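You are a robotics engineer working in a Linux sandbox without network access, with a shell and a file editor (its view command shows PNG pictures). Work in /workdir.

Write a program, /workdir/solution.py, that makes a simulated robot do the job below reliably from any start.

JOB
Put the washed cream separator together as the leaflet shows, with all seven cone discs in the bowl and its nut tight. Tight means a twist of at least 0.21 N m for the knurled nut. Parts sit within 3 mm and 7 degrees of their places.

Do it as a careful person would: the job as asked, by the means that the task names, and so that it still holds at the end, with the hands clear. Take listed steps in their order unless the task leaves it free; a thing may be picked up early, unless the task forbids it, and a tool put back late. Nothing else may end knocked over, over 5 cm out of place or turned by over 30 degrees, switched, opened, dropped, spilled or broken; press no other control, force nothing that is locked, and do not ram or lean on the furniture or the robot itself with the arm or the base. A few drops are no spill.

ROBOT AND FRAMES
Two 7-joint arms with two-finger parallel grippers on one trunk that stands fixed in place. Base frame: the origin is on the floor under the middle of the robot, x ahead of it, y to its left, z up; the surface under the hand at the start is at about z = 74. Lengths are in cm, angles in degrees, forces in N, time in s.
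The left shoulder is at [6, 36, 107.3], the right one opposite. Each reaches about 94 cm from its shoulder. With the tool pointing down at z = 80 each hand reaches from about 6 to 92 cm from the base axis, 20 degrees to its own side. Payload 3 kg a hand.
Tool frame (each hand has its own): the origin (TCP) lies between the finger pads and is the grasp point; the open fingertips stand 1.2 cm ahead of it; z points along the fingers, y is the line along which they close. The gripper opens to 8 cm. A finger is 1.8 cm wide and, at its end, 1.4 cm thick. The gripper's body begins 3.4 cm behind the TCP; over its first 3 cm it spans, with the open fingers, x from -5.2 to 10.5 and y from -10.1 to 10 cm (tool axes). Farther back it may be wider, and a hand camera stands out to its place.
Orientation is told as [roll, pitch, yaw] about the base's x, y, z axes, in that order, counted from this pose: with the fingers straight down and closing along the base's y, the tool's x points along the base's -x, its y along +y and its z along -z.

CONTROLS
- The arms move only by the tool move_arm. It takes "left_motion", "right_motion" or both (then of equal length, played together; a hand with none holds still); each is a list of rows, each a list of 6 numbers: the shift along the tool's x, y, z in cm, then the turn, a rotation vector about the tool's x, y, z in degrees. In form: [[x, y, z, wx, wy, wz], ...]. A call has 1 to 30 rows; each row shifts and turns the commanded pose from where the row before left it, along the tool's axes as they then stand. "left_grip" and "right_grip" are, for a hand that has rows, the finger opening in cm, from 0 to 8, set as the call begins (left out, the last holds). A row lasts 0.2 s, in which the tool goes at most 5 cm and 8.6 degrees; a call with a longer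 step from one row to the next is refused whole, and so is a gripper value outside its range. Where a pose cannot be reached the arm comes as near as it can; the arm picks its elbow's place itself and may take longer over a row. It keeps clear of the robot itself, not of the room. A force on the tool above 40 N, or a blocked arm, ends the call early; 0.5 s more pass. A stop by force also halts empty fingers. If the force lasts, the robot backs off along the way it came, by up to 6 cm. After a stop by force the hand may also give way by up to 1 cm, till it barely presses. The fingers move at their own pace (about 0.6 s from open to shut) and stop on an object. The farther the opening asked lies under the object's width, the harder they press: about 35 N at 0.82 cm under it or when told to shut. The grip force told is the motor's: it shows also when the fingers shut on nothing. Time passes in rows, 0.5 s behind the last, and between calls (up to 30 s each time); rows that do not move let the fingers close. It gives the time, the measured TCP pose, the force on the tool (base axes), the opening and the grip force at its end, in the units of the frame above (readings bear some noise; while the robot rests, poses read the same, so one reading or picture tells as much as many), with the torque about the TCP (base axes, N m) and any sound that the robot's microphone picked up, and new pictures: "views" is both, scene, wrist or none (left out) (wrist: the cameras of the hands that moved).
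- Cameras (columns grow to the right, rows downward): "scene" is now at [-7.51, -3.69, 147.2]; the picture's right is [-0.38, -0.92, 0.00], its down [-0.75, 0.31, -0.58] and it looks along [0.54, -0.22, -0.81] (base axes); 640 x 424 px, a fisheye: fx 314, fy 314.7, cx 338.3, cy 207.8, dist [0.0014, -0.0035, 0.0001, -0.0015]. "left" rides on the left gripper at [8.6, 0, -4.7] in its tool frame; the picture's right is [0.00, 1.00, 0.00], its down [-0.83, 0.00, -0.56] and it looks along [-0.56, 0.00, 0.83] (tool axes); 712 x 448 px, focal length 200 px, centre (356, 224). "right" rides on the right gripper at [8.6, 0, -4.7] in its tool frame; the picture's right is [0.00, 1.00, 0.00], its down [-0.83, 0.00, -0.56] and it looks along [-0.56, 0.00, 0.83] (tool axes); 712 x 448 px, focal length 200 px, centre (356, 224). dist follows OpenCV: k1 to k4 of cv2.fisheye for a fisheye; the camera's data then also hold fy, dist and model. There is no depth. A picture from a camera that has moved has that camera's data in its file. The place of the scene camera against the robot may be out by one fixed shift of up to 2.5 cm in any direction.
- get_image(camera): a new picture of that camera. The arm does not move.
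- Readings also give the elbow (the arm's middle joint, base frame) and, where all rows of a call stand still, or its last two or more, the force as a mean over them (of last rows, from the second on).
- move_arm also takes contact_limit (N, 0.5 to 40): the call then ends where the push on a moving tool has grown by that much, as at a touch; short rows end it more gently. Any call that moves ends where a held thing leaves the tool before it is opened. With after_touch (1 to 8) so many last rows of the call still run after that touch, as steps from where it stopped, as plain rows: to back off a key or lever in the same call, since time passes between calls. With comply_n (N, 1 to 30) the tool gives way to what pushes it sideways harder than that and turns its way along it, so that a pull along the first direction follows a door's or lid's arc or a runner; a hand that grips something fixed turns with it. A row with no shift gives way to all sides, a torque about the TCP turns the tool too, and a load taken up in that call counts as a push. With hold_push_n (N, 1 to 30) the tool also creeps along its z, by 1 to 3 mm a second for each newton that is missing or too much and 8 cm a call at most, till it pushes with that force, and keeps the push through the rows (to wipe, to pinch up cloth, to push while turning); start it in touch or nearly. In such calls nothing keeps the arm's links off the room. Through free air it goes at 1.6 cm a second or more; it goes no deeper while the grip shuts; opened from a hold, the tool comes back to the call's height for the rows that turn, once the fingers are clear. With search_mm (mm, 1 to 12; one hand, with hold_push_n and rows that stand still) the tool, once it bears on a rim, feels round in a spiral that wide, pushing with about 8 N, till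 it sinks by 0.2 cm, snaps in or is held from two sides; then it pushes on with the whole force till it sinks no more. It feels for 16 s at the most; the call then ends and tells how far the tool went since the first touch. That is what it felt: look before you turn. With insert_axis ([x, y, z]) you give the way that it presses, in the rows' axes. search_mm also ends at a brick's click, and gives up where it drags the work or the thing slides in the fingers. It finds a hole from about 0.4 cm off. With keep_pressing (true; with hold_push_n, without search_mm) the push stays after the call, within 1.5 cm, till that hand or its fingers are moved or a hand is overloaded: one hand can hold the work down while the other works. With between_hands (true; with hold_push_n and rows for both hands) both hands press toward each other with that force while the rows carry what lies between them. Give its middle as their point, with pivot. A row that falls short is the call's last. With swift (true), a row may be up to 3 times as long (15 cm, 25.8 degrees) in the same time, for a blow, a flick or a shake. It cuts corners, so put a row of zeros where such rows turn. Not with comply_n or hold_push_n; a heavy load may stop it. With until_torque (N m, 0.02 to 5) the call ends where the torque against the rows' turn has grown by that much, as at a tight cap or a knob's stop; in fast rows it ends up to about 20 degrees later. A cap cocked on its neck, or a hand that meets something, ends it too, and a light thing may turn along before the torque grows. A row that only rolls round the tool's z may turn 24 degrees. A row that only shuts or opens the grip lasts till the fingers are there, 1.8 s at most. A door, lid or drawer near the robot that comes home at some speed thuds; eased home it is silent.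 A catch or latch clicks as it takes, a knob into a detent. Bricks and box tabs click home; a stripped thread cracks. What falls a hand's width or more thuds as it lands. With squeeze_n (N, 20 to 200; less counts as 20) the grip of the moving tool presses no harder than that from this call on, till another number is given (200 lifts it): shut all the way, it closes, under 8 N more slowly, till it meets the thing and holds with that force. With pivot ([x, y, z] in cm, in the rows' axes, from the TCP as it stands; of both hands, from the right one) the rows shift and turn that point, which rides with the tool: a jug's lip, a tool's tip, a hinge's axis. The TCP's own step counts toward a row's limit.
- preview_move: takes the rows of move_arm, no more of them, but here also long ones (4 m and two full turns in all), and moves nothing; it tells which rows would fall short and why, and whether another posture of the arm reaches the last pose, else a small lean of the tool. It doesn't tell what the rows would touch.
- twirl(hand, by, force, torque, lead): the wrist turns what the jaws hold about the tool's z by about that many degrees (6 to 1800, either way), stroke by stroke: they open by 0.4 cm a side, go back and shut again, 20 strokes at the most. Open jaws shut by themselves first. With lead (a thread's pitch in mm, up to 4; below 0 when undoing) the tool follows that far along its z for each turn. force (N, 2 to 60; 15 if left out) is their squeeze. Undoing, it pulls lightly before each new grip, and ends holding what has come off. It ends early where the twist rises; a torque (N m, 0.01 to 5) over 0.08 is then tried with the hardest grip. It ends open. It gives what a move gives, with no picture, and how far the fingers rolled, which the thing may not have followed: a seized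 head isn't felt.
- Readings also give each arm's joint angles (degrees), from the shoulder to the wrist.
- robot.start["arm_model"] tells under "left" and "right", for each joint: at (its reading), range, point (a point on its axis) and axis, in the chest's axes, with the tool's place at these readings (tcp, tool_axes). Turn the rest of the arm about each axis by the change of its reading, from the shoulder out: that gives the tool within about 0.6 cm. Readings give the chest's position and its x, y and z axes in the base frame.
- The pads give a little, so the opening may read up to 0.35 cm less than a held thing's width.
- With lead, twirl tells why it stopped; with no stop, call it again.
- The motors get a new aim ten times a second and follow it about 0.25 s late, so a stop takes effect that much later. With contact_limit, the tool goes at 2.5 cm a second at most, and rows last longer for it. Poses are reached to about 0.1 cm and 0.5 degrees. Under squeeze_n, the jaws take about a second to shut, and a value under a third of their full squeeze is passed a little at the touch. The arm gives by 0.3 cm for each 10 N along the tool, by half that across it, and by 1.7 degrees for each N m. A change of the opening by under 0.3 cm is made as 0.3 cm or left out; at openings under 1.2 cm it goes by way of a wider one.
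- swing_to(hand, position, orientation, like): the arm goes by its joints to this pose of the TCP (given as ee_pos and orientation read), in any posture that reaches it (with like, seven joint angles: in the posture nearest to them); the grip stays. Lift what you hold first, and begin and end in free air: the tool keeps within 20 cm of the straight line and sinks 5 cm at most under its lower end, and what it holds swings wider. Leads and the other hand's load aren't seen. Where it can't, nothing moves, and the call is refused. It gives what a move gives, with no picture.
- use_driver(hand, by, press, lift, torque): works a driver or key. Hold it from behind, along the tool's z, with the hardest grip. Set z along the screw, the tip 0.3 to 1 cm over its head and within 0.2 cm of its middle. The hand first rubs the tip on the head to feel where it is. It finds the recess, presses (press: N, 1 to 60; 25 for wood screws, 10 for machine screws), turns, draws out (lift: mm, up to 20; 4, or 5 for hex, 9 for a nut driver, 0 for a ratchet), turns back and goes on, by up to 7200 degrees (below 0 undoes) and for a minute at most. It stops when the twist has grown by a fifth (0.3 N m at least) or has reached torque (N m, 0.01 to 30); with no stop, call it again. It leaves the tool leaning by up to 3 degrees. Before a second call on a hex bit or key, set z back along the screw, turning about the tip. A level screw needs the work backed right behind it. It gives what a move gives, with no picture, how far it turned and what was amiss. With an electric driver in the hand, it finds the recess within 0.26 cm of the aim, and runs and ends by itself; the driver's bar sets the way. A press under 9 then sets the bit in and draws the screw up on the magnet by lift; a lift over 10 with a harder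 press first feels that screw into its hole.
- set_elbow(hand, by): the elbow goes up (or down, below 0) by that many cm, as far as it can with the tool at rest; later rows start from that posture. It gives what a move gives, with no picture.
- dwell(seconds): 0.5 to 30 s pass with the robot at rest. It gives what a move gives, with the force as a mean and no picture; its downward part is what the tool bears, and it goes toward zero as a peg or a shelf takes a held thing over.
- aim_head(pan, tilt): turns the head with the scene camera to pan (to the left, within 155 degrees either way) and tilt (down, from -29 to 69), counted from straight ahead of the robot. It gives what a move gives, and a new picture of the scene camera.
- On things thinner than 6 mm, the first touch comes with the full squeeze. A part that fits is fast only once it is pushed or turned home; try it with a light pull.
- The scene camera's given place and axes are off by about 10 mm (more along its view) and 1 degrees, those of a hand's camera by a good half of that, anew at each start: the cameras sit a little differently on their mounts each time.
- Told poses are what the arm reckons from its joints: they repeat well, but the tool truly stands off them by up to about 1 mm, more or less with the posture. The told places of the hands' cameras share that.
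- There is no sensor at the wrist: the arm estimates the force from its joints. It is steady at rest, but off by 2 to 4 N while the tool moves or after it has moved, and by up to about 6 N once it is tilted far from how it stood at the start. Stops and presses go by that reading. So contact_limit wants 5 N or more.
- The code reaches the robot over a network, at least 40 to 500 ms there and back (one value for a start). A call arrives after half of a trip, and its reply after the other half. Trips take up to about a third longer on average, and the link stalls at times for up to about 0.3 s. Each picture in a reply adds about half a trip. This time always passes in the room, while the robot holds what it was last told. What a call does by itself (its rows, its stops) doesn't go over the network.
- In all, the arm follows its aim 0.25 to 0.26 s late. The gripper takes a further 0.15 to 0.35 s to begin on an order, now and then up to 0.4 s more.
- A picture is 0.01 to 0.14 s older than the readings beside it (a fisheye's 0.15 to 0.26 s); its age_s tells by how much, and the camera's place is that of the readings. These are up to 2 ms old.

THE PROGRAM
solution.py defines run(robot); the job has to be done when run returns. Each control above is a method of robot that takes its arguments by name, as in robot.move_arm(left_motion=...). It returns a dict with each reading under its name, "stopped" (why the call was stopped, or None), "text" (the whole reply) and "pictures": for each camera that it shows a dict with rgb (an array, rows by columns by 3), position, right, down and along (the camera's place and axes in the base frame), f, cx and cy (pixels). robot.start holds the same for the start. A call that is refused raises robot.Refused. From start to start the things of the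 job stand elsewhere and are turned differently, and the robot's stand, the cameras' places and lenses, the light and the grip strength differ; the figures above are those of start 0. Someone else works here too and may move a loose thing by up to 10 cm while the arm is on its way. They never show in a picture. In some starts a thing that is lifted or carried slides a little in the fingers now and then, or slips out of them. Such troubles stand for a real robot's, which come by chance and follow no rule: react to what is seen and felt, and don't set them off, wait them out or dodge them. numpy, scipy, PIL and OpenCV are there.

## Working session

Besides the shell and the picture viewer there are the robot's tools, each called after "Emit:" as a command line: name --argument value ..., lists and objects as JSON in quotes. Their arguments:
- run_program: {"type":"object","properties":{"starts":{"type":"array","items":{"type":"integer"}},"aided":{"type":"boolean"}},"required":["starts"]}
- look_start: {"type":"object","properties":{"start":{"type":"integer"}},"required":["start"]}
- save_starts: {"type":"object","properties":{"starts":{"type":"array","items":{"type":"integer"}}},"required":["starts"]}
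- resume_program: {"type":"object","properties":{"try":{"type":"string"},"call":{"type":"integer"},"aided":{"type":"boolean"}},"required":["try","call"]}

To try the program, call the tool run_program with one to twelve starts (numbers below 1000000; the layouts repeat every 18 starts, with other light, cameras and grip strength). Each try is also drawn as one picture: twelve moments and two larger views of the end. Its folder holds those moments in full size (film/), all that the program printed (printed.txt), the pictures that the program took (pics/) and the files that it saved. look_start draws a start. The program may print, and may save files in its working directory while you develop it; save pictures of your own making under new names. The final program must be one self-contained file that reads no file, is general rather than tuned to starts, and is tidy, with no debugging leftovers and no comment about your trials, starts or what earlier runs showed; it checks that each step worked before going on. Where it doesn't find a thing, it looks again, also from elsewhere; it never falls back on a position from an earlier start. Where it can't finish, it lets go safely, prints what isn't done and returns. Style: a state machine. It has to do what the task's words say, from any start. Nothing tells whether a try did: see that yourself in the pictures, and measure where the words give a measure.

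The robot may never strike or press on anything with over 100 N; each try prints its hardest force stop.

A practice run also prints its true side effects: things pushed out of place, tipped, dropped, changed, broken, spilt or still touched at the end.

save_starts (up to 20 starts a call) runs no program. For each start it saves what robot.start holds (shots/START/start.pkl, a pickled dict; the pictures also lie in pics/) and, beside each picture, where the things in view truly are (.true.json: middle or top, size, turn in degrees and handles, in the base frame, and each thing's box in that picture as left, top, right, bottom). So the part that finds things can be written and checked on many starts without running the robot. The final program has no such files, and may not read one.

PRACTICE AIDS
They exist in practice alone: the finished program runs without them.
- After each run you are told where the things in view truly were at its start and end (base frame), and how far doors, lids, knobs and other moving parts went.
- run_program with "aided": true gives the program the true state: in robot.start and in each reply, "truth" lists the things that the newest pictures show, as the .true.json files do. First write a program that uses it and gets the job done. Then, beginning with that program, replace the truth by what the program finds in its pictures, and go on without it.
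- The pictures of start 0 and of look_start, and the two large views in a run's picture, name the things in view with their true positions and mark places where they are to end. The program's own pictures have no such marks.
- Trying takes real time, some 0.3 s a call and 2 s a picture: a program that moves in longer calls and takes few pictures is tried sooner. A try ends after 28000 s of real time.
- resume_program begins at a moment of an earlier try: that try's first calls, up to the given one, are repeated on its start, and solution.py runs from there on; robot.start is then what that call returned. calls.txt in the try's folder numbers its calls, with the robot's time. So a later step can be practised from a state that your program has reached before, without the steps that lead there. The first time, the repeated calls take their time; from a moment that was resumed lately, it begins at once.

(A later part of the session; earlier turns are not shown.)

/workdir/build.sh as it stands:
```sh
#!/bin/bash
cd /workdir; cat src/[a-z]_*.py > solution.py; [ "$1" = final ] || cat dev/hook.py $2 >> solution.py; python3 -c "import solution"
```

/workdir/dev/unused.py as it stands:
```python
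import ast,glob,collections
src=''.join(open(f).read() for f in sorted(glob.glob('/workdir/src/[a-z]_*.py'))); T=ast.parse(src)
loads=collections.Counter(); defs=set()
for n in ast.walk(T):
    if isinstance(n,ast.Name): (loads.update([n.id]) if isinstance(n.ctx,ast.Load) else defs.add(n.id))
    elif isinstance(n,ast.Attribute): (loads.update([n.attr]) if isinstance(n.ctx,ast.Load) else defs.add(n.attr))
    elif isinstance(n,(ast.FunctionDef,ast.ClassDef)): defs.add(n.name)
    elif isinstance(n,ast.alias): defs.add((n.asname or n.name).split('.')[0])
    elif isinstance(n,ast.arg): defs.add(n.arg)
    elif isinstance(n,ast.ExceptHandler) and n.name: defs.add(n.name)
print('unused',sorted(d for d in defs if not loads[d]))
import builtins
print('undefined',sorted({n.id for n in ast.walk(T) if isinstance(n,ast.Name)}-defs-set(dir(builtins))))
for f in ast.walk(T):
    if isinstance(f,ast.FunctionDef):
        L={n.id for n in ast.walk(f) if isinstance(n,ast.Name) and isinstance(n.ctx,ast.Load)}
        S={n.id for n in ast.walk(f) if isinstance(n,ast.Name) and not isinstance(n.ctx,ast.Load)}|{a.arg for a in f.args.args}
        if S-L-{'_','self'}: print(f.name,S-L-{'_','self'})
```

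Emit:
run_program --starts '[144,152,145,148,153,139,143,15,147,150,136,140]' --aided true

```text
start 144: the program ran to its end; ended at 843 s after 434 calls; force stops 0; side effects: none; picture: runs/073_start144/film.png
truly, at the start (base frame, cm): bowl base middle [80.5, -8.8, 78.6], turned 111.0 degrees; rubber ring middle [77.5, 14.2, 76.1], turned -61.0 degrees; cone disc middle [64.1, 23.9, 77.0], turned -108.0 degrees; cone disc middle [61.8, 17.0, 77.0], turned -108.0 degrees; cone disc middle [59.5, 10.2, 77.0], turned -108.0 degrees; cone disc middle [57.3, 3.4, 77.0], turned -108.0 degrees; cone disc middle [56.8, 26.3, 77.0], turned -108.0 degrees; cone disc middle [54.6, 19.4, 77.0], turned -108.0 degrees; cone disc middle [52.3, 12.6, 77.0], turned -108.0 degrees; necked disc middle [50.1, 5.7, 77.4], turned -108.0 degrees; bowl hood middle [59.2, 36.0, 77.0], turned 12.0 degrees; milk spout middle [76.2, -28.6, 76.8], turned -152.0 degrees; cream spout middle [57.3, -28.6, 76.2], turned -104.0 degrees; float chamber middle [62.6, -48.4, 75.7], turned 15.0 degrees; float middle [44.6, -14.8, 74.8], turned -1.0 degrees; milk vat middle [83.7, -47.9, 77.1], turned -72.0 degrees
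truly, at the end (base frame, cm): rubber ring middle [77.4, 14.2, 76.1], turned -61.0 degrees; cone disc middle [64.1, 23.9, 77.0], turned -108.0 degrees; cone disc middle [61.8, 17.0, 77.0], turned -108.0 degrees; cone disc middle [59.5, 10.2, 77.0], turned -108.0 degrees; cone disc middle [57.3, 3.4, 77.0], turned -108.0 degrees; cone disc middle [56.8, 26.3, 77.0], turned -108.0 degrees; cone disc middle [54.6, 19.4, 77.0], turned -108.0 degrees; cone disc middle [52.3, 12.6, 77.0], turned -108.0 degrees; necked disc middle [50.1, 5.7, 77.4], turned -108.0 degrees; milk spout middle [64.2, -5.3, 82.7], turned 136.0 degrees; cream spout middle [64.4, -8.8, 87.1], turned -135.0 degrees; float chamber middle [66.0, -7.0, 90.3], turned -1.0 degrees; milk vat middle [66.0, -7.1, 94.4], turned -94.0 degrees; vat stopper middle [66.1, -7.1, 96.1], turned -68.0 degrees; knurled nut middle [54.4, -6.8, 74.6], turned -153.0 degrees
tips 0.52 foot 0.50 tilt 7; ch[0,0] FL[-1,0]; tips 0.42 foot 0.17 tilt 1; ch[0,0] FL[-1,1]; tips 0.46 foot 0.19 tilt 1; ch[0,0] FL[0,-2]; tips 0.57 foot 0.15 tilt 0; ch[1,-1] FL[-1,0]; 0.15 0.38 The stack has been jolted; its top is put on afresh.
tips 0.40 foot 0.34 tilt 8; ch[0,0] FL[0,-1]; 0.00 0.00 
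 2,0]-135 ch[0,-1] FL[-1,0] va[-1,0] -> mi[0,0]136 cr[2,0]-135 ch[0,0] FL[0,-1] va[0,-1]
The separator is put together, but its nut was not felt tight.
MB 285 real 869 cpu 83 choose>rebuild#248 rebuild>choose#248

start 152: the program ran to its end; ended at 474 s after 254 calls; force stops 0; side effects: none; picture: runs/073_start152/film.png
truly, at the start (base frame, cm): bowl base middle [89.7, 26.2, 78.6], turned 70.0 degrees; rubber ring middle [77.3, 22.7, 76.1], turned -106.0 degrees; cone disc middle [62.3, 36.6, 77.0], turned -92.0 degrees; cone disc middle [62.1, 29.4, 77.0], turned -92.0 degrees; cone disc middle [61.8, 22.2, 77.0], turned -92.0 degrees; cone disc middle [61.6, 15.0, 77.0], turned -92.0 degrees; cone disc middle [54.8, 36.9, 77.0], turned -92.0 degrees; cone disc middle [54.5, 29.7, 77.0], turned -92.0 degrees; cone disc middle [54.2, 22.5, 77.0], turned -92.0 degrees; necked disc middle [54.0, 15.3, 77.4], turned -92.0 degrees; bowl hood middle [87.5, 1.6, 77.0], turned -84.0 degrees; milk spout middle [75.9, -16.6, 76.8], turned 95.0 degrees; cream spout middle [58.4, -16.5, 76.2], turned -76.0 degrees; float chamber middle [61.1, -38.5, 75.7], turned -9.0 degrees; float middle [61.0, -2.4, 74.8], turned -133.0 degrees; milk vat middle [93.9, -36.2, 77.1], turned 162.0 degrees
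truly, at the end (base frame, cm): rubber ring middle [77.3, 22.7, 76.1], turned -106.0 degrees; cone disc middle [62.3, 36.6, 77.0], turned -92.0 degrees; cone disc middle [62.1, 29.4, 77.0], turned -92.0 degrees; cone disc middle [61.8, 22.2, 77.0], turned -92.0 degrees; cone disc middle [61.6, 15.0, 77.0], turned -92.0 degrees; cone disc middle [54.8, 36.9, 77.0], turned -92.0 degrees; cone disc middle [54.5, 29.7, 77.0], turned -92.0 degrees; cone disc middle [54.2, 22.5, 77.0], turned -92.0 degrees; necked disc middle [54.0, 15.3, 77.4], turned -92.0 degrees; milk spout middle [69.1, -0.2, 82.7], turned 135.0 degrees; cream spout middle [69.1, -3.7, 87.1], turned -135.0 degrees; float chamber middle [70.9, -1.9, 90.3], turned -59.0 degrees; milk vat middle [70.8, -1.8, 94.4], turned 127.0 degrees; vat stopper middle [70.8, -1.9, 96.0], turned -128.0 degrees; knurled nut middle [53.9, 2.5, 74.6], turned 38.0 degrees
tips 0.48 foot 0.36 tilt 16; ch[1,1] FL[1,0]; tips 0.59 foot 0.17 tilt 1; ch[1,0] FL[1,0]; tips 0.44 foot 0.90 tilt 3; ch[0,1] FL[-1,0]; tips 0.56 foot 0.18 tilt 2; ch[0,1] FL[0,0]; 0.04 0.03 
 -1,1]-135 ch[-1,1] FL[-1,0] va[-2,1] st[-2,1]z97.2/1 -> mi[-1,0]135 cr[-1,1]-135 ch[-1,1] FL[-1,0] va[-2,2] st[-2,1]/1
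The separator is put together, but its nut was not felt tight.
MB 282 real 578 cpu 54

start 145: the program ran to its end; ended at 444 s after 234 calls; force stops 0; side effects: none; picture: runs/073_start145/film.png
truly, at the start (base frame, cm): bowl base middle [45.5, -3.4, 78.6], turned 160.0 degrees; rubber ring middle [67.6, 22.8, 76.1], turned -99.0 degrees; cone disc middle [52.8, 32.0, 77.0], turned -89.0 degrees; cone disc middle [52.9, 24.8, 77.0], turned -89.0 degrees; cone disc middle [53.0, 17.6, 77.0], turned -89.0 degrees; cone disc middle [53.1, 10.4, 77.0], turned -89.0 degrees; cone disc middle [45.2, 31.9, 77.0], turned -89.0 degrees; cone disc middle [45.3, 24.7, 77.0], turned -89.0 degrees; cone disc middle [45.4, 17.5, 77.0], turned -89.0 degrees; necked disc middle [45.5, 10.3, 77.4], turned -89.0 degrees; bowl hood middle [63.7, 40.6, 77.0], turned -91.0 degrees; milk spout middle [62.7, -20.6, 76.8], turned -139.0 degrees; cream spout middle [48.4, -20.9, 76.2], turned -123.0 degrees; float chamber middle [57.7, -37.7, 75.7], turned 90.0 degrees; float middle [69.7, -2.1, 74.8], turned 68.0 degrees; milk vat middle [74.0, -42.3, 77.1], turned -112.0 degrees
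truly, at the end (base frame, cm): rubber ring middle [67.6, 22.9, 76.1], turned -99.0 degrees; cone disc middle [52.8, 32.0, 77.0], turned -89.0 degrees; cone disc middle [52.9, 24.8, 77.0], turned -89.0 degrees; cone disc middle [53.0, 17.6, 77.0], turned -89.0 degrees; cone disc middle [53.1, 10.4, 77.0], turned -89.0 degrees; cone disc middle [45.2, 31.9, 77.0], turned -89.0 degrees; cone disc middle [45.3, 24.7, 77.0], turned -89.0 degrees; cone disc middle [45.4, 17.5, 77.0], turned -89.0 degrees; necked disc middle [45.5, 10.3, 77.4], turned -89.0 degrees; milk spout middle [54.3, -0.2, 82.7], turned 135.0 degrees; cream spout middle [54.3, -3.8, 87.1], turned -135.0 degrees; float chamber middle [56.1, -2.1, 90.3], turned -176.0 degrees; milk vat middle [56.1, -2.1, 94.4], turned -73.0 degrees; vat stopper middle [56.1, -2.1, 96.0], turned -129.0 degrees; knurled nut middle [48.0, 38.8, 74.6], turned -128.0 degrees; draining board middle [49.2, 21.2, 76.2], turned -89.0 degrees
tips 0.47 foot 0.40 tilt 16; ch[0,0] FL[-2,0]; tips 0.53 foot 0.20 tilt 1; ch[0,0] FL[0,0]; tips 0.49 foot 0.18 tilt 1; ch[0,0] FL[-1,1]; tips 0.47 foot 0.19 tilt 1; ch[0,0] FL[1,1]; 0.03 0.03 
 ,0]-135 ch[0,0] FL[1,0] va[0,-1] -> mi[1,0]135 cr[1,0]-135 ch[1,-1] FL[2,0] va[1,-1]
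The separator is put together, but its nut was not felt tight.
MB 282 real 580 cpu 50

start 148: the program ran to its end; ended at 447 s after 284 calls; force stops 0; side effects: none; picture: runs/073_start148/film.png
truly, at the start (base frame, cm): bowl base middle [89.2, 16.4, 78.6], turned 88.0 degrees; rubber ring middle [78.7, 11.3, 76.1], turned -93.0 degrees; cone disc middle [63.3, 27.2, 77.0], turned -86.0 degrees; cone disc middle [63.8, 20.0, 77.0], turned -86.0 degrees; cone disc middle [64.3, 12.8, 77.0], turned -86.0 degrees; cone disc middle [64.8, 5.7, 77.0], turned -86.0 degrees; cone disc middle [55.7, 26.7, 77.0], turned -86.0 degrees; cone disc middle [56.2, 19.5, 77.0], turned -86.0 degrees; cone disc middle [56.7, 12.3, 77.0], turned -86.0 degrees; necked disc middle [57.2, 5.2, 77.4], turned -86.0 degrees; bowl hood middle [81.7, 30.7, 77.0], turned 152.0 degrees; milk spout middle [75.4, -25.4, 76.8], turned -92.0 degrees; cream spout middle [59.9, -33.1, 76.2], turned -71.0 degrees; float chamber middle [62.2, -60.7, 75.7], turned -135.0 degrees; float middle [78.0, -12.8, 74.8], turned 82.0 degrees; milk vat middle [83.7, -48.0, 77.1], turned 178.0 degrees
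truly, at the end (base frame, cm): rubber ring middle [78.7, 11.3, 76.1], turned -93.0 degrees; cone disc middle [63.3, 27.2, 77.0], turned -86.0 degrees; cone disc middle [63.8, 20.0, 77.0], turned -86.0 degrees; cone disc middle [64.3, 12.8, 77.0], turned -86.0 degrees; cone disc middle [64.8, 5.7, 77.0], turned -86.0 degrees; cone disc middle [55.7, 26.7, 77.0], turned -86.0 degrees; cone disc middle [56.2, 19.5, 77.0], turned -86.0 degrees; cone disc middle [56.7, 12.3, 77.0], turned -86.0 degrees; necked disc middle [57.2, 5.2, 77.4], turned -86.0 degrees; milk spout middle [64.3, -10.2, 82.7], turned 135.0 degrees; cream spout middle [64.4, -13.7, 87.1], turned -135.0 degrees; float chamber middle [66.1, -12.0, 90.3], turned -130.0 degrees; milk vat middle [66.0, -11.9, 94.4], turned 154.0 degrees; vat stopper middle [66.0, -12.0, 96.0], turned -115.0 degrees; knurled nut middle [51.4, -10.1, 74.6], turned -179.0 degrees
tips 0.46 foot 0.38 tilt 16; ch[1,0] FL[1,0]; tips 0.48 foot 0.18 tilt 1; ch[1,0] FL[1,0]; tips 0.66 foot 0.21 tilt 1; tips 0.54 foot 0.16 tilt 1; ch[2,0] FL[0,0]; tips 0.52 foot 0.15 tilt 1; ch[2,0] FL[0,0]; 0.04 0.07 
 ,1]-135 ch[1,0] FL[-1,0] va[1,0] -> mi[1,0]135 cr[2,1]-135 ch[1,0] FL[-1,0] va[0,1]
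The separator is put together, but its nut was not felt tight.
MB 281 real 591 cpu 53 check>choose#114 check>find#187 judge>choose#205

start 153: the program ran to its end; ended at 417 s after 246 calls; force stops 0; side effects: none; picture: runs/073_start153/film.png
truly, at the start (base frame, cm): bowl base middle [81.3, -21.2, 78.6], turned -37.0 degrees; rubber ring middle [80.3, -1.8, 76.1], turned -55.0 degrees; cone disc middle [56.2, 23.3, 77.0], turned -79.0 degrees; cone disc middle [57.6, 16.2, 77.0], turned -79.0 degrees; cone disc middle [58.9, 9.1, 77.0], turned -79.0 degrees; cone disc middle [60.3, 2.1, 77.0], turned -79.0 degrees; cone disc middle [48.7, 21.8, 77.0], turned -79.0 degrees; cone disc middle [50.1, 14.7, 77.0], turned -79.0 degrees; cone disc middle [51.5, 7.7, 77.0], turned -79.0 degrees; necked disc middle [52.8, 0.6, 77.4], turned -79.0 degrees; bowl hood middle [83.1, 22.2, 77.0], turned 96.0 degrees; milk spout middle [69.4, -36.1, 76.8], turned 91.0 degrees; cream spout middle [52.8, -34.5, 76.2], turned -48.0 degrees; float chamber middle [61.8, -58.8, 75.7], turned -145.0 degrees; float middle [57.2, -13.8, 74.8], turned 5.0 degrees; milk vat middle [85.7, -45.7, 77.1], turned -16.0 degrees
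truly, at the end (base frame, cm): bowl base middle [66.0, -17.0, 84.6], turned 0.0 degrees; rubber ring middle [80.3, -1.8, 76.1], turned -55.0 degrees; cone disc middle [56.2, 23.3, 77.0], turned -79.0 degrees; cone disc middle [57.6, 16.2, 77.0], turned -79.0 degrees; cone disc middle [58.9, 9.1, 77.0], turned -79.0 degrees; cone disc middle [60.3, 2.1, 77.0], turned -79.0 degrees; cone disc middle [48.7, 21.8, 77.0], turned -79.0 degrees; cone disc middle [50.1, 14.7, 77.0], turned -79.0 degrees; cone disc middle [51.5, 7.7, 77.0], turned -79.0 degrees; necked disc middle [52.8, 0.6, 77.4], turned -79.0 degrees; bowl hood middle [66.0, -17.0, 84.4], turned 44.0 degrees; milk spout middle [64.3, -15.3, 82.7], turned 135.0 degrees; cream spout middle [64.4, -18.8, 87.1], turned -133.0 degrees; float chamber middle [66.1, -17.0, 90.3], turned -145.0 degrees; milk vat middle [66.0, -17.0, 94.4], turned -68.0 degrees; vat stopper middle [66.0, -17.0, 96.0], turned 5.0 degrees
tips 0.43 foot 0.44 tilt 16; ch[0,-1] FL[-1,0]; tips 0.36 foot 0.16 tilt 1; ch[0,-1] FL[0,0]; tips 0.39 foot 0.23 tilt 1; ch[2,-1] FL[1,-1]; tips 0.53 foot 0.20 tilt 1; ch[2,-1] FL[1,1]; 0.03 0.06 
 2,-1]-134 ch[1,0] FL[1,1] va[1,-1] -> mi[1,-1]135 cr[1,0]-133 ch[1,0] FL[0,1] va[0,0]
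The separator is put together, but its nut was not felt tight.
MB 282 real 562 cpu 53

start 139: the program ran to its end; ended at 396 s after 248 calls; force stops 0; side effects: none; picture: runs/073_start139/film.png
truly, at the start (base frame, cm): bowl base middle [69.0, -6.3, 78.6], turned -28.0 degrees; rubber ring middle [59.2, 6.0, 76.1], turned -91.0 degrees; cone disc middle [49.3, 19.4, 77.0], turned -89.0 degrees; cone disc middle [49.5, 12.2, 77.0], turned -89.0 degrees; cone disc middle [49.6, 5.0, 77.0], turned -89.0 degrees; cone disc middle [49.8, -2.2, 77.0], turned -89.0 degrees; cone disc middle [41.7, 19.2, 77.0], turned -89.0 degrees; cone disc middle [41.9, 12.0, 77.0], turned -89.0 degrees; cone disc middle [42.0, 4.8, 77.0], turned -89.0 degrees; necked disc middle [42.2, -2.4, 77.4], turned -89.0 degrees; bowl hood middle [68.2, 19.9, 77.0], turned -77.0 degrees; milk spout middle [58.4, -26.4, 76.8], turned 81.0 degrees; cream spout middle [39.1, -44.9, 76.2], turned -178.0 degrees; float chamber middle [42.4, -59.7, 75.7], turned 118.0 degrees; float middle [41.3, -28.0, 74.8], turned -143.0 degrees; milk vat middle [61.6, -63.5, 77.1], turned -179.0 degrees
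truly, at the end (base frame, cm): bowl base middle [51.0, -17.0, 84.6], turned 3.0 degrees; rubber ring middle [59.1, 6.0, 76.1], turned -90.0 degrees; cone disc middle [49.3, 19.4, 77.0], turned -89.0 degrees; cone disc middle [49.5, 12.2, 77.0], turned -89.0 degrees; cone disc middle [49.6, 5.0, 77.0], turned -89.0 degrees; cone disc middle [49.8, -2.2, 77.0], turned -89.0 degrees; cone disc middle [41.7, 19.2, 77.0], turned -89.0 degrees; cone disc middle [41.9, 12.0, 77.0], turned -89.0 degrees; cone disc middle [42.0, 4.8, 77.0], turned -89.0 degrees; necked disc middle [42.2, -2.4, 77.4], turned -89.0 degrees; bowl hood middle [51.1, -17.0, 84.4], turned -115.0 degrees; milk spout middle [49.3, -15.3, 82.7], turned 135.0 degrees; cream spout middle [49.3, -18.7, 87.1], turned -135.0 degrees; float chamber middle [51.0, -16.9, 90.3], turned 141.0 degrees; float middle [50.9, -16.9, 90.5], turned -54.0 degrees; milk vat middle [50.8, -17.0, 94.4], turned -151.0 degrees
tips 0.52 foot 0.45 tilt 22; ch[2,0] FL[1,-1]; tips 0.57 foot 0.19 tilt 1; ch[2,0] FL[2,0]; tips 0.63 foot 0.13 tilt 1; ch[2,0] FL[0,0]; tips 0.68 foot 0.27 tilt 0; ch[1,1] FL[0,1]; 0.03 0.13 
 2,1]-135 ch[0,1] FL[-1,1] va[-1,0] -> mi[1,-1]135 cr[1,1]-135 ch[0,1] FL[-1,1] va[-2,0]
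The separator is put together, but its nut was not felt tight.
MB 282 real 579 cpu 57

start 143: the program ran to its end; ended at 447 s after 245 calls; force stops 0; side effects: none; picture: runs/073_start143/film.png
truly, at the start (base frame, cm): bowl base middle [73.8, 15.2, 78.6], turned 95.0 degrees; rubber ring middle [64.0, 15.7, 76.1], turned -90.0 degrees; cone disc middle [55.2, 33.8, 77.0], turned -92.0 degrees; cone disc middle [55.0, 26.6, 77.0], turned -92.0 degrees; cone disc middle [54.8, 19.5, 77.0], turned -92.0 degrees; cone disc middle [54.6, 12.3, 77.0], turned -92.0 degrees; cone disc middle [47.6, 34.1, 77.0], turned -92.0 degrees; cone disc middle [47.4, 26.9, 77.0], turned -92.0 degrees; cone disc middle [47.2, 19.7, 77.0], turned -92.0 degrees; necked disc middle [47.0, 12.5, 77.4], turned -92.0 degrees; bowl hood middle [83.3, 19.6, 77.0], turned 56.0 degrees; milk spout middle [68.2, -19.0, 76.8], turned -135.0 degrees; cream spout middle [45.4, -19.6, 76.2], turned 27.0 degrees; float chamber middle [44.3, -39.9, 75.7], turned -129.0 degrees; float middle [44.9, 2.3, 74.8], turned -100.0 degrees; milk vat middle [66.8, -49.5, 77.1], turned 65.0 degrees
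truly, at the end (base frame, cm): rubber ring middle [64.0, 15.7, 76.1], turned -90.0 degrees; cone disc middle [55.2, 33.8, 77.0], turned -92.0 degrees; cone disc middle [55.0, 26.6, 77.0], turned -92.0 degrees; cone disc middle [54.8, 19.5, 77.0], turned -92.0 degrees; cone disc middle [54.6, 12.3, 77.0], turned -92.0 degrees; cone disc middle [47.6, 34.1, 77.0], turned -92.0 degrees; cone disc middle [47.4, 26.9, 77.0], turned -92.0 degrees; cone disc middle [47.2, 19.7, 77.0], turned -92.0 degrees; necked disc middle [47.0, 12.5, 77.4], turned -92.0 degrees; milk spout middle [54.3, -5.2, 82.7], turned 135.0 degrees; cream spout middle [54.2, -8.8, 87.1], turned -135.0 degrees; float chamber middle [55.9, -7.0, 90.3], turned -126.0 degrees; milk vat middle [55.9, -6.9, 94.4], turned 97.0 degrees; vat stopper middle [56.0, -7.0, 96.0], turned -116.0 degrees; knurled nut middle [73.9, -4.5, 74.6], turned -110.0 degrees; draining board middle [51.1, 23.2, 76.2], turned -92.0 degrees
tips 0.40 foot 0.25 tilt 16; ch[-1,0] FL[0,1]; tips 0.49 foot 0.14 tilt 0; ch[-1,0] FL[0,0]; tips 0.50 foot 0.23 tilt 1; ch[-1,0] FL[0,1]; tips 0.66 foot 0.20 tilt 0; ch[-1,0] FL[-1,2]; 0.03 0.04 
 ,0]-135 ch[-1,0] FL[-1,2] va[-1,1] -> mi[1,0]135 cr[0,0]-135 ch[-1,0] FL[-1,2] va[-1,1]
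The separator is put together, but its nut was not felt tight.
MB 281 real 550 cpu 54

start 15: the program ran to its end; ended at 370 s after 230 calls; force stops 0; side effects: none; picture: runs/073_start15/film.png
truly, at the start (base frame, cm): bowl base middle [66.3, -2.8, 78.6], turned 75.0 degrees; rubber ring middle [58.9, 7.4, 76.1], turned -90.0 degrees; cone disc middle [41.5, 23.2, 77.0], turned -70.0 degrees; cone disc middle [43.9, 16.5, 77.0], turned -70.0 degrees; cone disc middle [46.4, 9.7, 77.0], turned -70.0 degrees; cone disc middle [48.8, 2.9, 77.0], turned -70.0 degrees; cone disc middle [34.3, 20.7, 77.0], turned -70.0 degrees; cone disc middle [36.8, 13.9, 77.0], turned -70.0 degrees; cone disc middle [39.2, 7.1, 77.0], turned -70.0 degrees; necked disc middle [41.6, 0.3, 77.4], turned -70.0 degrees; bowl hood middle [76.5, 21.4, 77.0], turned 67.0 degrees; milk spout middle [55.6, -40.8, 76.8], turned -165.0 degrees; cream spout middle [39.1, -37.6, 76.2], turned -86.0 degrees; float chamber middle [40.4, -62.3, 75.7], turned 76.0 degrees; float middle [35.4, -9.0, 74.8], turned 130.0 degrees; milk vat middle [64.1, -61.8, 77.1], turned -22.0 degrees
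truly, at the end (base frame, cm): bowl base middle [51.0, -17.0, 84.6], turned 89.0 degrees; rubber ring middle [58.9, 7.4, 76.1], turned -90.0 degrees; cone disc middle [41.5, 23.2, 77.0], turned -70.0 degrees; cone disc middle [43.9, 16.5, 77.0], turned -70.0 degrees; cone disc middle [46.4, 9.7, 77.0], turned -70.0 degrees; cone disc middle [48.8, 2.9, 77.0], turned -70.0 degrees; cone disc middle [34.3, 20.7, 77.0], turned -70.0 degrees; cone disc middle [36.8, 13.9, 77.0], turned -70.0 degrees; cone disc middle [39.2, 7.1, 77.0], turned -70.0 degrees; necked disc middle [41.6, 0.3, 77.4], turned -70.0 degrees; bowl hood middle [51.0, -16.9, 84.4], turned 29.0 degrees; milk spout middle [49.3, -15.3, 82.7], turned 135.0 degrees; cream spout middle [49.2, -18.7, 87.1], turned -136.0 degrees; float chamber middle [51.0, -17.0, 90.3], turned 107.0 degrees; float middle [51.0, -17.1, 90.5], turned 129.0 degrees; milk vat middle [51.0, -17.0, 94.4], turned 31.0 degrees
tips 0.36 foot 0.31 tilt 8; ch[0,0] FL[-1,0]; tips 0.47 foot 0.10 tilt 1; ch[0,0] FL[0,-1]; tips 0.52 foot 0.44 tilt 2; ch[0,0] FL[0,1]; tips 0.47 foot 0.18 tilt 1; ch[0,0] FL[0,-1]; 0.04 0.03 
 0,0]-136 ch[0,0] FL[1,-1] va[0,1] -> mi[1,-1]135 cr[0,0]-136 ch[0,0] FL[0,-1] va[0,0]
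The separator is put together, but its nut was not felt tight.
MB 282 real 542 cpu 49

start 147: the program ran to its end; ended at 566 s after 309 calls; force stops 0; side effects: none; picture: runs/073_start147/film.png
truly, at the start (base frame, cm): bowl base middle [65.6, 2.8, 78.6], turned 129.0 degrees; rubber ring middle [63.7, 22.3, 76.1], turned -89.0 degrees; cone disc middle [47.5, 39.0, 77.0], turned -85.0 degrees; cone disc middle [48.1, 31.9, 77.0], turned -85.0 degrees; cone disc middle [48.7, 24.7, 77.0], turned -85.0 degrees; cone disc middle [49.3, 17.5, 77.0], turned -85.0 degrees; cone disc middle [39.9, 38.4, 77.0], turned -85.0 degrees; cone disc middle [40.5, 31.2, 77.0], turned -85.0 degrees; cone disc middle [41.1, 24.0, 77.0], turned -85.0 degrees; necked disc middle [41.8, 16.9, 77.4], turned -85.0 degrees; bowl hood middle [60.8, 39.3, 77.0], turned 86.0 degrees; milk spout middle [61.6, -15.1, 76.8], turned -73.0 degrees; cream spout middle [42.3, -26.1, 76.2], turned -91.0 degrees; float chamber middle [38.9, -43.8, 75.7], turned 48.0 degrees; float middle [32.0, -6.6, 74.8], turned 128.0 degrees; milk vat middle [59.3, -36.1, 77.1], turned 113.0 degrees
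truly, at the end (base frame, cm): rubber ring middle [63.7, 22.3, 76.1], turned -89.0 degrees; cone disc middle [47.5, 39.0, 77.0], turned -85.0 degrees; cone disc middle [48.1, 31.9, 77.0], turned -85.0 degrees; cone disc middle [48.7, 24.7, 77.0], turned -85.0 degrees; cone disc middle [49.3, 17.5, 77.0], turned -85.0 degrees; cone disc middle [39.9, 38.4, 77.0], turned -85.0 degrees; cone disc middle [40.5, 31.2, 77.0], turned -85.0 degrees; cone disc middle [41.1, 24.0, 77.0], turned -85.0 degrees; necked disc middle [41.8, 16.9, 77.4], turned -85.0 degrees; milk spout middle [49.1, -0.4, 82.7], turned 138.0 degrees; cream spout middle [49.3, -3.9, 87.1], turned -135.0 degrees; float chamber middle [51.0, -2.0, 90.3], turned 64.0 degrees; milk vat middle [50.9, -2.0, 94.4], turned 86.0 degrees; vat stopper middle [50.9, -2.0, 96.0], turned -119.0 degrees; knurled nut middle [42.7, -1.8, 74.6], turned 121.0 degrees; draining board middle [44.6, 27.9, 76.2], turned -85.0 degrees
tips 0.44 foot 0.28 tilt 8; ch[1,0] FL[-1,0]; tips 0.51 foot 0.15 tilt 1; ch[1,0] FL[0,0]; tips 0.60 foot 0.16 tilt 0; ch[1,0] FL[0,0]; tips 0.57 foot 0.16 tilt 1; ch[1,0] FL[-1,1]; 0.00 0.03 
 1,-1]-135 ch[1,0] FL[-1,1] va[0,-1] -> mi[0,-1]138 cr[1,-1]-135 ch[0,0] FL[-1,1] va[-1,0]
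The separator is put together, but its nut was not felt tight.
MB 285 real 675 cpu 66 grasp>choose#78 approach>find#81 judge>choose#99 carry>lost#138 lost>find#140 judge>choose#158

start 150: the program ran to its end; ended at 776 s after 477 calls; force stops 0; side effects: none; picture: runs/073_start150/film.png
truly, at the start (base frame, cm): bowl base middle [87.8, 4.2, 78.6], turned -47.0 degrees; rubber ring middle [81.1, 28.7, 76.1], turned -91.0 degrees; cone disc middle [66.3, 37.5, 77.0], turned -80.0 degrees; cone disc middle [67.5, 30.5, 77.0], turned -80.0 degrees; cone disc middle [68.8, 23.4, 77.0], turned -80.0 degrees; cone disc middle [70.1, 16.3, 77.0], turned -80.0 degrees; cone disc middle [58.8, 36.2, 77.0], turned -80.0 degrees; cone disc middle [60.1, 29.1, 77.0], turned -80.0 degrees; cone disc middle [61.3, 22.0, 77.0], turned -80.0 degrees; necked disc middle [62.6, 14.9, 77.4], turned -80.0 degrees; bowl hood middle [90.9, 52.9, 77.0], turned 61.0 degrees; milk spout middle [77.8, -13.6, 76.8], turned -142.0 degrees; cream spout middle [59.4, -4.0, 76.2], turned 91.0 degrees; float chamber middle [64.6, -41.0, 75.7], turned -178.0 degrees; float middle [59.5, -22.2, 74.8], turned -152.0 degrees; milk vat middle [84.2, -36.0, 77.1], turned 100.0 degrees
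truly, at the end (base frame, cm): rubber ring middle [81.1, 28.7, 76.1], turned -91.0 degrees; cone disc middle [66.3, 37.5, 77.0], turned -80.0 degrees; cone disc middle [67.5, 30.5, 77.0], turned -80.0 degrees; cone disc middle [68.8, 23.4, 77.0], turned -80.0 degrees; cone disc middle [70.1, 16.3, 77.0], turned -80.0 degrees; cone disc middle [58.8, 36.2, 77.0], turned -80.0 degrees; cone disc middle [60.1, 29.1, 77.0], turned -80.0 degrees; cone disc middle [61.3, 22.0, 77.0], turned -80.0 degrees; necked disc middle [62.6, 14.9, 77.4], turned -80.0 degrees; milk spout middle [69.3, 4.8, 82.7], turned 135.0 degrees; cream spout middle [69.4, 1.2, 87.1], turned -135.0 degrees; float chamber middle [71.1, 2.9, 90.3], turned -19.0 degrees; milk vat middle [71.1, 2.9, 94.4], turned 140.0 degrees; vat stopper middle [71.0, 2.9, 96.0], turned -121.0 degrees; knurled nut middle [53.5, 7.4, 74.6], turned 100.0 degrees
tips 0.43 foot 0.36 tilt 9; ch[0,-2] FL[-1,-2]; tips 0.60 foot 0.15 tilt 8; ch[0,-2] FL[1,-2]; tips 0.50 foot 0.15 tilt 9; ch[0,-2] FL[0,-1]; tips 0.41 foot 0.09 tilt 9; ch[0,-2] FL[1,-2]; 0.04 0.19 The stack has been jolted; its top is put on afresh.
tips 0.40 foot 0.33 tilt 0; ch[1,-1] FL[0,-2]; 0.00 0.00 
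 0,-1]-135 ch[0,0] FL[0,0] va[-1,1] st[-1,1]z97.2 -> mi[1,0]135 cr[2,0]-135 ch[1,-1] FL[0,-2] va[1,-1] st[0,-1]/1
The separator is put together, but its nut was not felt tight.
MB 285 real 896 cpu 85 choose>rebuild#285 rebuild>choose#285

start 136: the program ran to its end; ended at 439 s after 264 calls; force stops 0; side effects: none; picture: runs/073_start136/film.png
truly, at the start (base frame, cm): bowl base middle [66.6, -8.2, 78.6], turned -89.0 degrees; rubber ring middle [62.3, 18.6, 76.1], turned -95.0 degrees; cone disc middle [46.1, 29.2, 77.0], turned -90.0 degrees; cone disc middle [46.1, 22.0, 77.0], turned -90.0 degrees; cone disc middle [46.0, 14.8, 77.0], turned -90.0 degrees; cone disc middle [46.0, 7.6, 77.0], turned -90.0 degrees; cone disc middle [38.5, 29.3, 77.0], turned -90.0 degrees; cone disc middle [38.5, 22.1, 77.0], turned -90.0 degrees; cone disc middle [38.4, 14.9, 77.0], turned -90.0 degrees; necked disc middle [38.4, 7.7, 77.4], turned -90.0 degrees; bowl hood middle [50.5, 38.7, 77.0], turned 66.0 degrees; milk spout middle [66.1, -27.3, 76.8], turned -70.0 degrees; cream spout middle [45.3, -28.2, 76.2], turned -116.0 degrees; float chamber middle [34.7, -45.5, 75.7], turned -4.0 degrees; float middle [38.5, -11.1, 74.8], turned 87.0 degrees; milk vat middle [52.9, -49.1, 77.1], turned 152.0 degrees
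truly, at the end (base frame, cm): rubber ring middle [62.3, 18.6, 76.1], turned -95.0 degrees; cone disc middle [46.1, 29.2, 77.0], turned -90.0 degrees; cone disc middle [46.1, 22.0, 77.0], turned -90.0 degrees; cone disc middle [46.0, 14.8, 77.0], turned -90.0 degrees; cone disc middle [46.0, 7.6, 77.0], turned -90.0 degrees; cone disc middle [38.5, 29.3, 77.0], turned -90.0 degrees; cone disc middle [38.5, 22.1, 77.0], turned -90.0 degrees; cone disc middle [38.4, 14.9, 77.0], turned -90.0 degrees; necked disc middle [38.4, 7.7, 77.4], turned -90.0 degrees; milk spout middle [49.2, -5.3, 82.7], turned 135.0 degrees; cream spout middle [49.2, -8.9, 87.1], turned -134.0 degrees; float chamber middle [50.9, -7.0, 90.3], turned 28.0 degrees; milk vat middle [50.9, -7.0, 94.4], turned -91.0 degrees; vat stopper middle [50.9, -7.0, 96.0], turned -133.0 degrees; knurled nut middle [31.6, 18.8, 74.6], turned 27.0 degrees; draining board middle [42.2, 18.4, 76.2], turned -90.0 degrees
tips 0.44 foot 0.35 tilt 9; ch[0,0] FL[-1,0]; tips 0.60 foot 0.17 tilt 0; ch[-1,-2] FL[0,-2]; tips 0.44 foot 0.14 tilt 1; ch[-1,-2] FL[0,-1]; tips 0.56 foot 0.20 tilt 1; ch[-1,-2] FL[-1,-1]; 0.00 0.04 
 -1,-2]-134 ch[0,-1] FL[0,0] va[0,0] -> mi[0,-1]135 cr[-1,-1]-134 ch[-1,0] FL[-1,0] va[-1,0]
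The separator is put together, but its nut was not felt tight.
MB 281 real 561 cpu 55 carry>lost#201 lost>find#203 judge>choose#221

start 140: the program ran to its end; ended at 515 s after 305 calls; force stops 0; side effects: none; picture: runs/073_start140/film.png
truly, at the start (base frame, cm): bowl base middle [78.0, 28.1, 78.6], turned -117.0 degrees; rubber ring middle [64.0, 10.7, 76.1], turned -90.0 degrees; cone disc middle [54.6, 19.9, 77.0], turned -96.0 degrees; cone disc middle [53.8, 12.7, 77.0], turned -96.0 degrees; cone disc middle [53.0, 5.6, 77.0], turned -96.0 degrees; cone disc middle [52.2, -1.6, 77.0], turned -96.0 degrees; cone disc middle [47.0, 20.7, 77.0], turned -96.0 degrees; cone disc middle [46.2, 13.6, 77.0], turned -96.0 degrees; cone disc middle [45.5, 6.4, 77.0], turned -96.0 degrees; necked disc middle [44.7, -0.8, 77.4], turned -96.0 degrees; bowl hood middle [72.9, 12.4, 77.0], turned 87.0 degrees; milk spout middle [68.2, -24.5, 76.8], turned 6.0 degrees; cream spout middle [45.8, -24.4, 76.2], turned 2.0 degrees; float chamber middle [42.8, -42.7, 75.7], turned 89.0 degrees; float middle [44.5, -13.8, 74.8], turned 163.0 degrees; milk vat middle [77.8, -44.3, 77.1], turned -80.0 degrees
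truly, at the end (base frame, cm): rubber ring middle [64.0, 10.7, 76.1], turned -90.0 degrees; cone disc middle [54.6, 19.9, 77.0], turned -96.0 degrees; cone disc middle [53.8, 12.7, 77.0], turned -96.0 degrees; cone disc middle [53.0, 5.6, 77.0], turned -96.0 degrees; cone disc middle [52.2, -1.6, 77.0], turned -96.0 degrees; cone disc middle [47.0, 20.7, 77.0], turned -96.0 degrees; cone disc middle [46.2, 13.6, 77.0], turned -96.0 degrees; cone disc middle [45.5, 6.4, 77.0], turned -96.0 degrees; necked disc middle [44.7, -0.8, 77.4], turned -96.0 degrees; milk spout middle [54.2, -10.2, 82.7], turned 135.0 degrees; cream spout middle [54.2, -13.8, 87.1], turned -135.0 degrees; float chamber middle [55.9, -12.0, 90.3], turned 97.0 degrees; milk vat middle [55.9, -12.0, 94.4], turned -49.0 degrees; vat stopper middle [55.9, -12.0, 96.0], turned -120.0 degrees; knurled nut middle [36.2, -1.4, 74.6], turned 113.0 degrees
tips 0.42 foot 0.30 tilt 8; ch[-1,0] FL[-1,0]; tips 0.38 foot 0.09 tilt 1; ch[-1,0] FL[0,-1]; tips 0.66 foot 0.23 tilt 0; ch[-1,0] FL[0,1]; tips 0.56 foot 0.15 tilt 1; ch[-1,0] FL[1,0]; 0.11 0.07 
 ,0]-135 ch[-1,0] FL[1,0] va[-1,0] -> mi[0,0]135 cr[0,0]-135 ch[-1,0] FL[1,0] va[-1,0]
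The separator is put together, but its nut was not felt tight.
MB 281 real 651 cpu 73 approach>find#98 judge>choose#116
```

```bash
cd /workdir; grep -v "move_arm" runs/073_start152/log.txt | sed -n '1p;/STEP . milk/,$p' | grep -v "refit float\|refit_held float" | cut -c1-170 | tail -42; grep "STEP . cream" -A14 runs/073_start148/log.txt | grep "STEP\|seated" | cut -c1-170
```

```text
  #94 refit_held milk score 0.34 d [-0.05 -0.02  0.04] rot [-0.1  0.3 -0. ] err [ 0.08 -0.03 -0.02] truetilt 0
  #97 refit_held milk score 0.28 d [ 0.03  0.04 -0.07] rot [-0.1 -0.6 -0.2] err [ 0.09 -0.07  0.01] truetilt 0
  foot 0.05 xy [ 0.01 -0.03]
  #102 refit_seated milk score 0.55 d [ 0.09 -0.14  0.05] rot [-0.  -0.4 -0.4] err [ 0.22 -0.08  0.07] truetilt 0
STEP 3 cream try 1 #104 t 235 real 360 right channel [ 57.89 -14.12  73.96] 105/0 45/0 cost 1.57 
  #105 refit cream score 0.54 d [ 0.05  0.09 -0.  ] rot [-0.   0.   0.4] err [ 0.21  0.05 -0.05] truetilt 0
  #110 refit_held cream score 0.27 d [-0.07  0.01 -0.01] rot [ 0.1  0.  -0.5] err [ 0.08 -0.02 -0.04] truetilt 0
  #113 refit_held cream score 0.32 d [ 0.04 -0.05  0.02] rot [0.1 0.3 0.1] err [ 0.08  0.   -0.08] truetilt 0
  foot 0.01 xy [ 0.02 -0.04]
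  #118 refit_seated cream score 0.63 d [-0.01  0.05  0.02] rot [-0.  -0.1  0.1] err [0.17 0.09 0.01] truetilt 0
STEP 4 chamber try 1 #121 t 264 real 391 right wall [ 61.26 -38.48  74.08] 52/0 0/0 cost 0.61 
  #122 refit chamber score 0.75 d [ 0.02 -0.03  0.  ] rot [ 0.  -0.   0.2] err [0.18 0.01 0.1 ] truetilt 0
  #127 refit_held chamber score 0.67 d [ 0.05 -0.02  0.03] rot [-0.2 -0.5 -0.3] err [0.12 0.05 0.08] truetilt 0
  foot 0.11 xy [0.06 0.01]
  #132 refit_seated chamber score 0.65 d [0.04 0.16 0.11] rot [0.1 0.  0. ] err [0.03 0.04 0.11] truetilt 0
STEP 5 float try 1 #135 t 288 real 417 right across [61.15 -2.41 74.01] 0/16 45/16 cost 12.08 
  foot 0.36 xy [ 0.04 -0.07]
  #149 refit_seated float score 0.61 d [-0.05 -0.11  0.2 ] rot [-0.8 -0.1 -0. ] err [-0.04 -0.05  0.19] truetilt 0
STEP 5 float try 1 #152 t 315 real 439 right across [71.06 -2.06 89.89] 30/1 30/0 cost 1.13 
  foot 0.17 xy [ 0.   -0.01]
  #167 refit_seated float score 0.72 d [-0.01 -0.01  0.1 ] rot [-0.4  0.8  0. ] err [-0.    0.05  0.09] truetilt 0
STEP 5 float try 1 #170 t 338 real 458 right across [71.09 -1.96 89.79] 30/1 30/0 cost 1.33 
  foot 0.90 xy [-0.02  0.05]
  #185 refit_seated float score 0.71 d [-0.17 -0.03  0.08] rot [-1.2  0.7 -0. ] err [0.04 0.03 0.07] truetilt 0
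STEP 5 float try 1 #188 t 360 real 476 right across [70.93 -1.99 89.77] 30/1 30/0 cost 1.31 
  foot 0.18 xy [ 0.07 -0.  ]
  #203 refit_seated float score 0.74 d [ 0.01 -0.04  0.03] rot [-0.6  0.6 -0. ] err [0.12 0.02 0.02] truetilt 0
STEP 6 vat try 1 #210 t 386 real 498 right wall [ 94.   -36.21  74.14] 45/23 8/23 cost 12.45 
  #211 refit vat score 0.66 d [ 0.01  0.02 -0.01] rot [ 0.1 -0.   1. ] err [0.1  0.02 0.14] truetilt 0
  #216 refit_held vat score 0.56 d [-0.34 -0.07  0.26] rot [-0.4  0.2  0.5] err [ 0.13 -0.01  0.09] truetilt 1
  foot 0.08 xy [-0.02  0.01]
  #221 refit_seated vat score 0.54 d [-0.03 -0.01  0.13] rot [-0.  -0.3 -0. ] err [ 0.18 -0.05  0.13] truetilt 0
STEP 7 stopper try 1 #225 t 418 real 523 left across [79.22 29.25 75.1 ] -7/8 -30/8 cost 2.38 
  #226 refit stopper score 0.58 d [-0.06 -0.01  0.  ] rot [-0.  0. -0.] err [-0.04 -0.06  0.01] truetilt 0
  #231 refit vat score 0.59 d [-0.02 -0.    0.01] rot [-0.  0. -0.] err [ 0.18 -0.05  0.01] truetilt 0
  #231 refit_held stopper score 0.63 d [-0.1   0.07 -0.03] rot [-0.3 -0.7  0. ] err [0.11 0.05 0.04] truetilt 1
  #234 refit vat score 0.55 d [-0.02 -0.    0.01] rot [-0.  0.  0.] err [ 0.17 -0.06  0.01] truetilt 0
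  #234 refit_held stopper score 0.56 d [-0.03 -0.   -0.03] rot [-0.1  0.1  0. ] err [0.13 0.03 0.03] truetilt 1
  #240 refit vat score 0.53 d [-0.19  0.06  0.01] rot [-0. -0.  0.] err [ 0.08 -0.    0.  ] truetilt 0
  #240 refit_held stopper score 0.55 d [ 0.07 -0.03 -0.  ] rot [ 0.1  0.2 -0. ] err [0.06 0.02 0.07] truetilt 1
  foot 0.07 xy [-0.02 -0.04]
  #244 refit_seated stopper score 0.62 d [ 0.01 -0.06 -0.03] rot [ 0.9  0.3 -0. ] err [ 0.09 -0.07 -0.04] truetilt 1
STEP 3 cream try 1 #82 t 164 real 292 right channel [ 59.11 -30.73  73.98] 109/0 45/0 cost 1.79 
  #96 refit_seated cream score 0.61 d [ 0.1   0.11 -0.03] rot [-0.1  0.3 -0.3] err [ 0.1  -0.06 -0.04] truetilt 0
STEP 4 chamber try 1 #102 t 195 real 338 right wall [ 62.24 -60.7   74.02] 8/0 15/0 cost 0.09 
  #113 refit_seated chamber score 0.67 d [0.17 0.   0.01] rot [-0.1 -0.1  0. ] err [ 0.04 -0.1   0.  ] truetilt 0
STEP 4 chamber try 2 #115 t 219 real 367 right wall [ 66.25 -12.01  88.59] 15/0 15/0 cost 0.00 
```

```bash
cd /workdir && ./build.sh final && cp solution.py dev/old/solution_final074.py && wc solution.py && python3 -m py_compile solution.py && awk 'length>100' solution.py | wc -l && python3 dev/unused.py; grep -n -i "truth\|open(\|pickle\|debug\|trial\|start 0\|run 0" solution.py | head -20
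```

```text
  2303  13283 112385 solution.py
0
unused ['_', '__call__', '__init__', '__matmul__']
undefined []
```

```bash
cd /workdir && sed -n 1,80p solution.py
```

```text
"""Put the cream separator together with two arms and their hand cameras.

The parts are bodies of revolution.  They are found by matching their outlines with the
edges and colours in the hand cameras' pictures, and the same fit calibrates the cameras.
A state machine takes each part through looking, gripping, measuring it in the fingers,
seating it by touch and checking it by sight.  A part that has been moved or has slipped is
looked for again, and the top of the stack is put on afresh if it has been jolted.
Lengths are in cm, angles in degrees.
"""
import contextlib
import copy
import itertools
from collections import namedtuple

import cv2
import numpy as np
from scipy.spatial import cKDTree
from scipy.spatial.transform import Rotation

cv2.setNumThreads(1)

# ---------------------------------------------------------------------------- geometry

TABLE = 74.0
UP = np.array([0.0, 0.0, 1.0])
FINGERS_DOWN = np.diag([-1.0, 1.0, -1.0])
HANDS = ("left", "right")
SIDE = {"left": 1.0, "right": -1.0}
OTHER = {"left": "right", "right": "left"}


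def turn(vector):
    """Rotation matrix of a rotation vector."""
    return Rotation.from_rotvec(np.array(vector, float), degrees=True).as_matrix()


def turn_vector(matrix):
    """Rotation vector of a rotation matrix."""
    return Rotation.from_matrix(matrix).as_rotvec(degrees=True)


def spin(yaw):
    """Rotation matrix (or matrices) about z."""
    return turn(np.multiply.outer(yaw, UP))


def heading(yaw):
    """Level unit vector (or vectors) of a yaw angle."""
    angle = np.radians(yaw)
    return np.stack([np.cos(angle), np.sin(angle), 0 * angle], -1)


def bearing(vector):
    """Yaw angle of a vector (or vectors)."""
    return np.degrees(np.arctan2(vector[..., 1], vector[..., 0]))


def wrap(angle, period=360.0):
    return (angle + period / 2) % period - period / 2


def length(vector):
    return np.linalg.norm(vector, axis=-1)


def unit(vector):
    return vector / np.maximum(length(vector), 1e-9)[..., None]


def lean(axis):
    """Rotation vector of the shortest turn from straight up to a unit axis."""
    across = np.cross(UP, axis) + [1e-8, 0, 0]
    return unit(across) * np.degrees(np.arctan2(length(across), axis[..., 2]))[..., None]


def tilted(tilts):
    """Rotation matrices that lean by each of the tilts, to all sides."""
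    return [turn(tilt * heading(yaw)) for tilt in tilts
            for yaw in np.linspace(0, 360, 1 + int(22 * np.sin(np.radians(tilt))), endpoint=False)]
```

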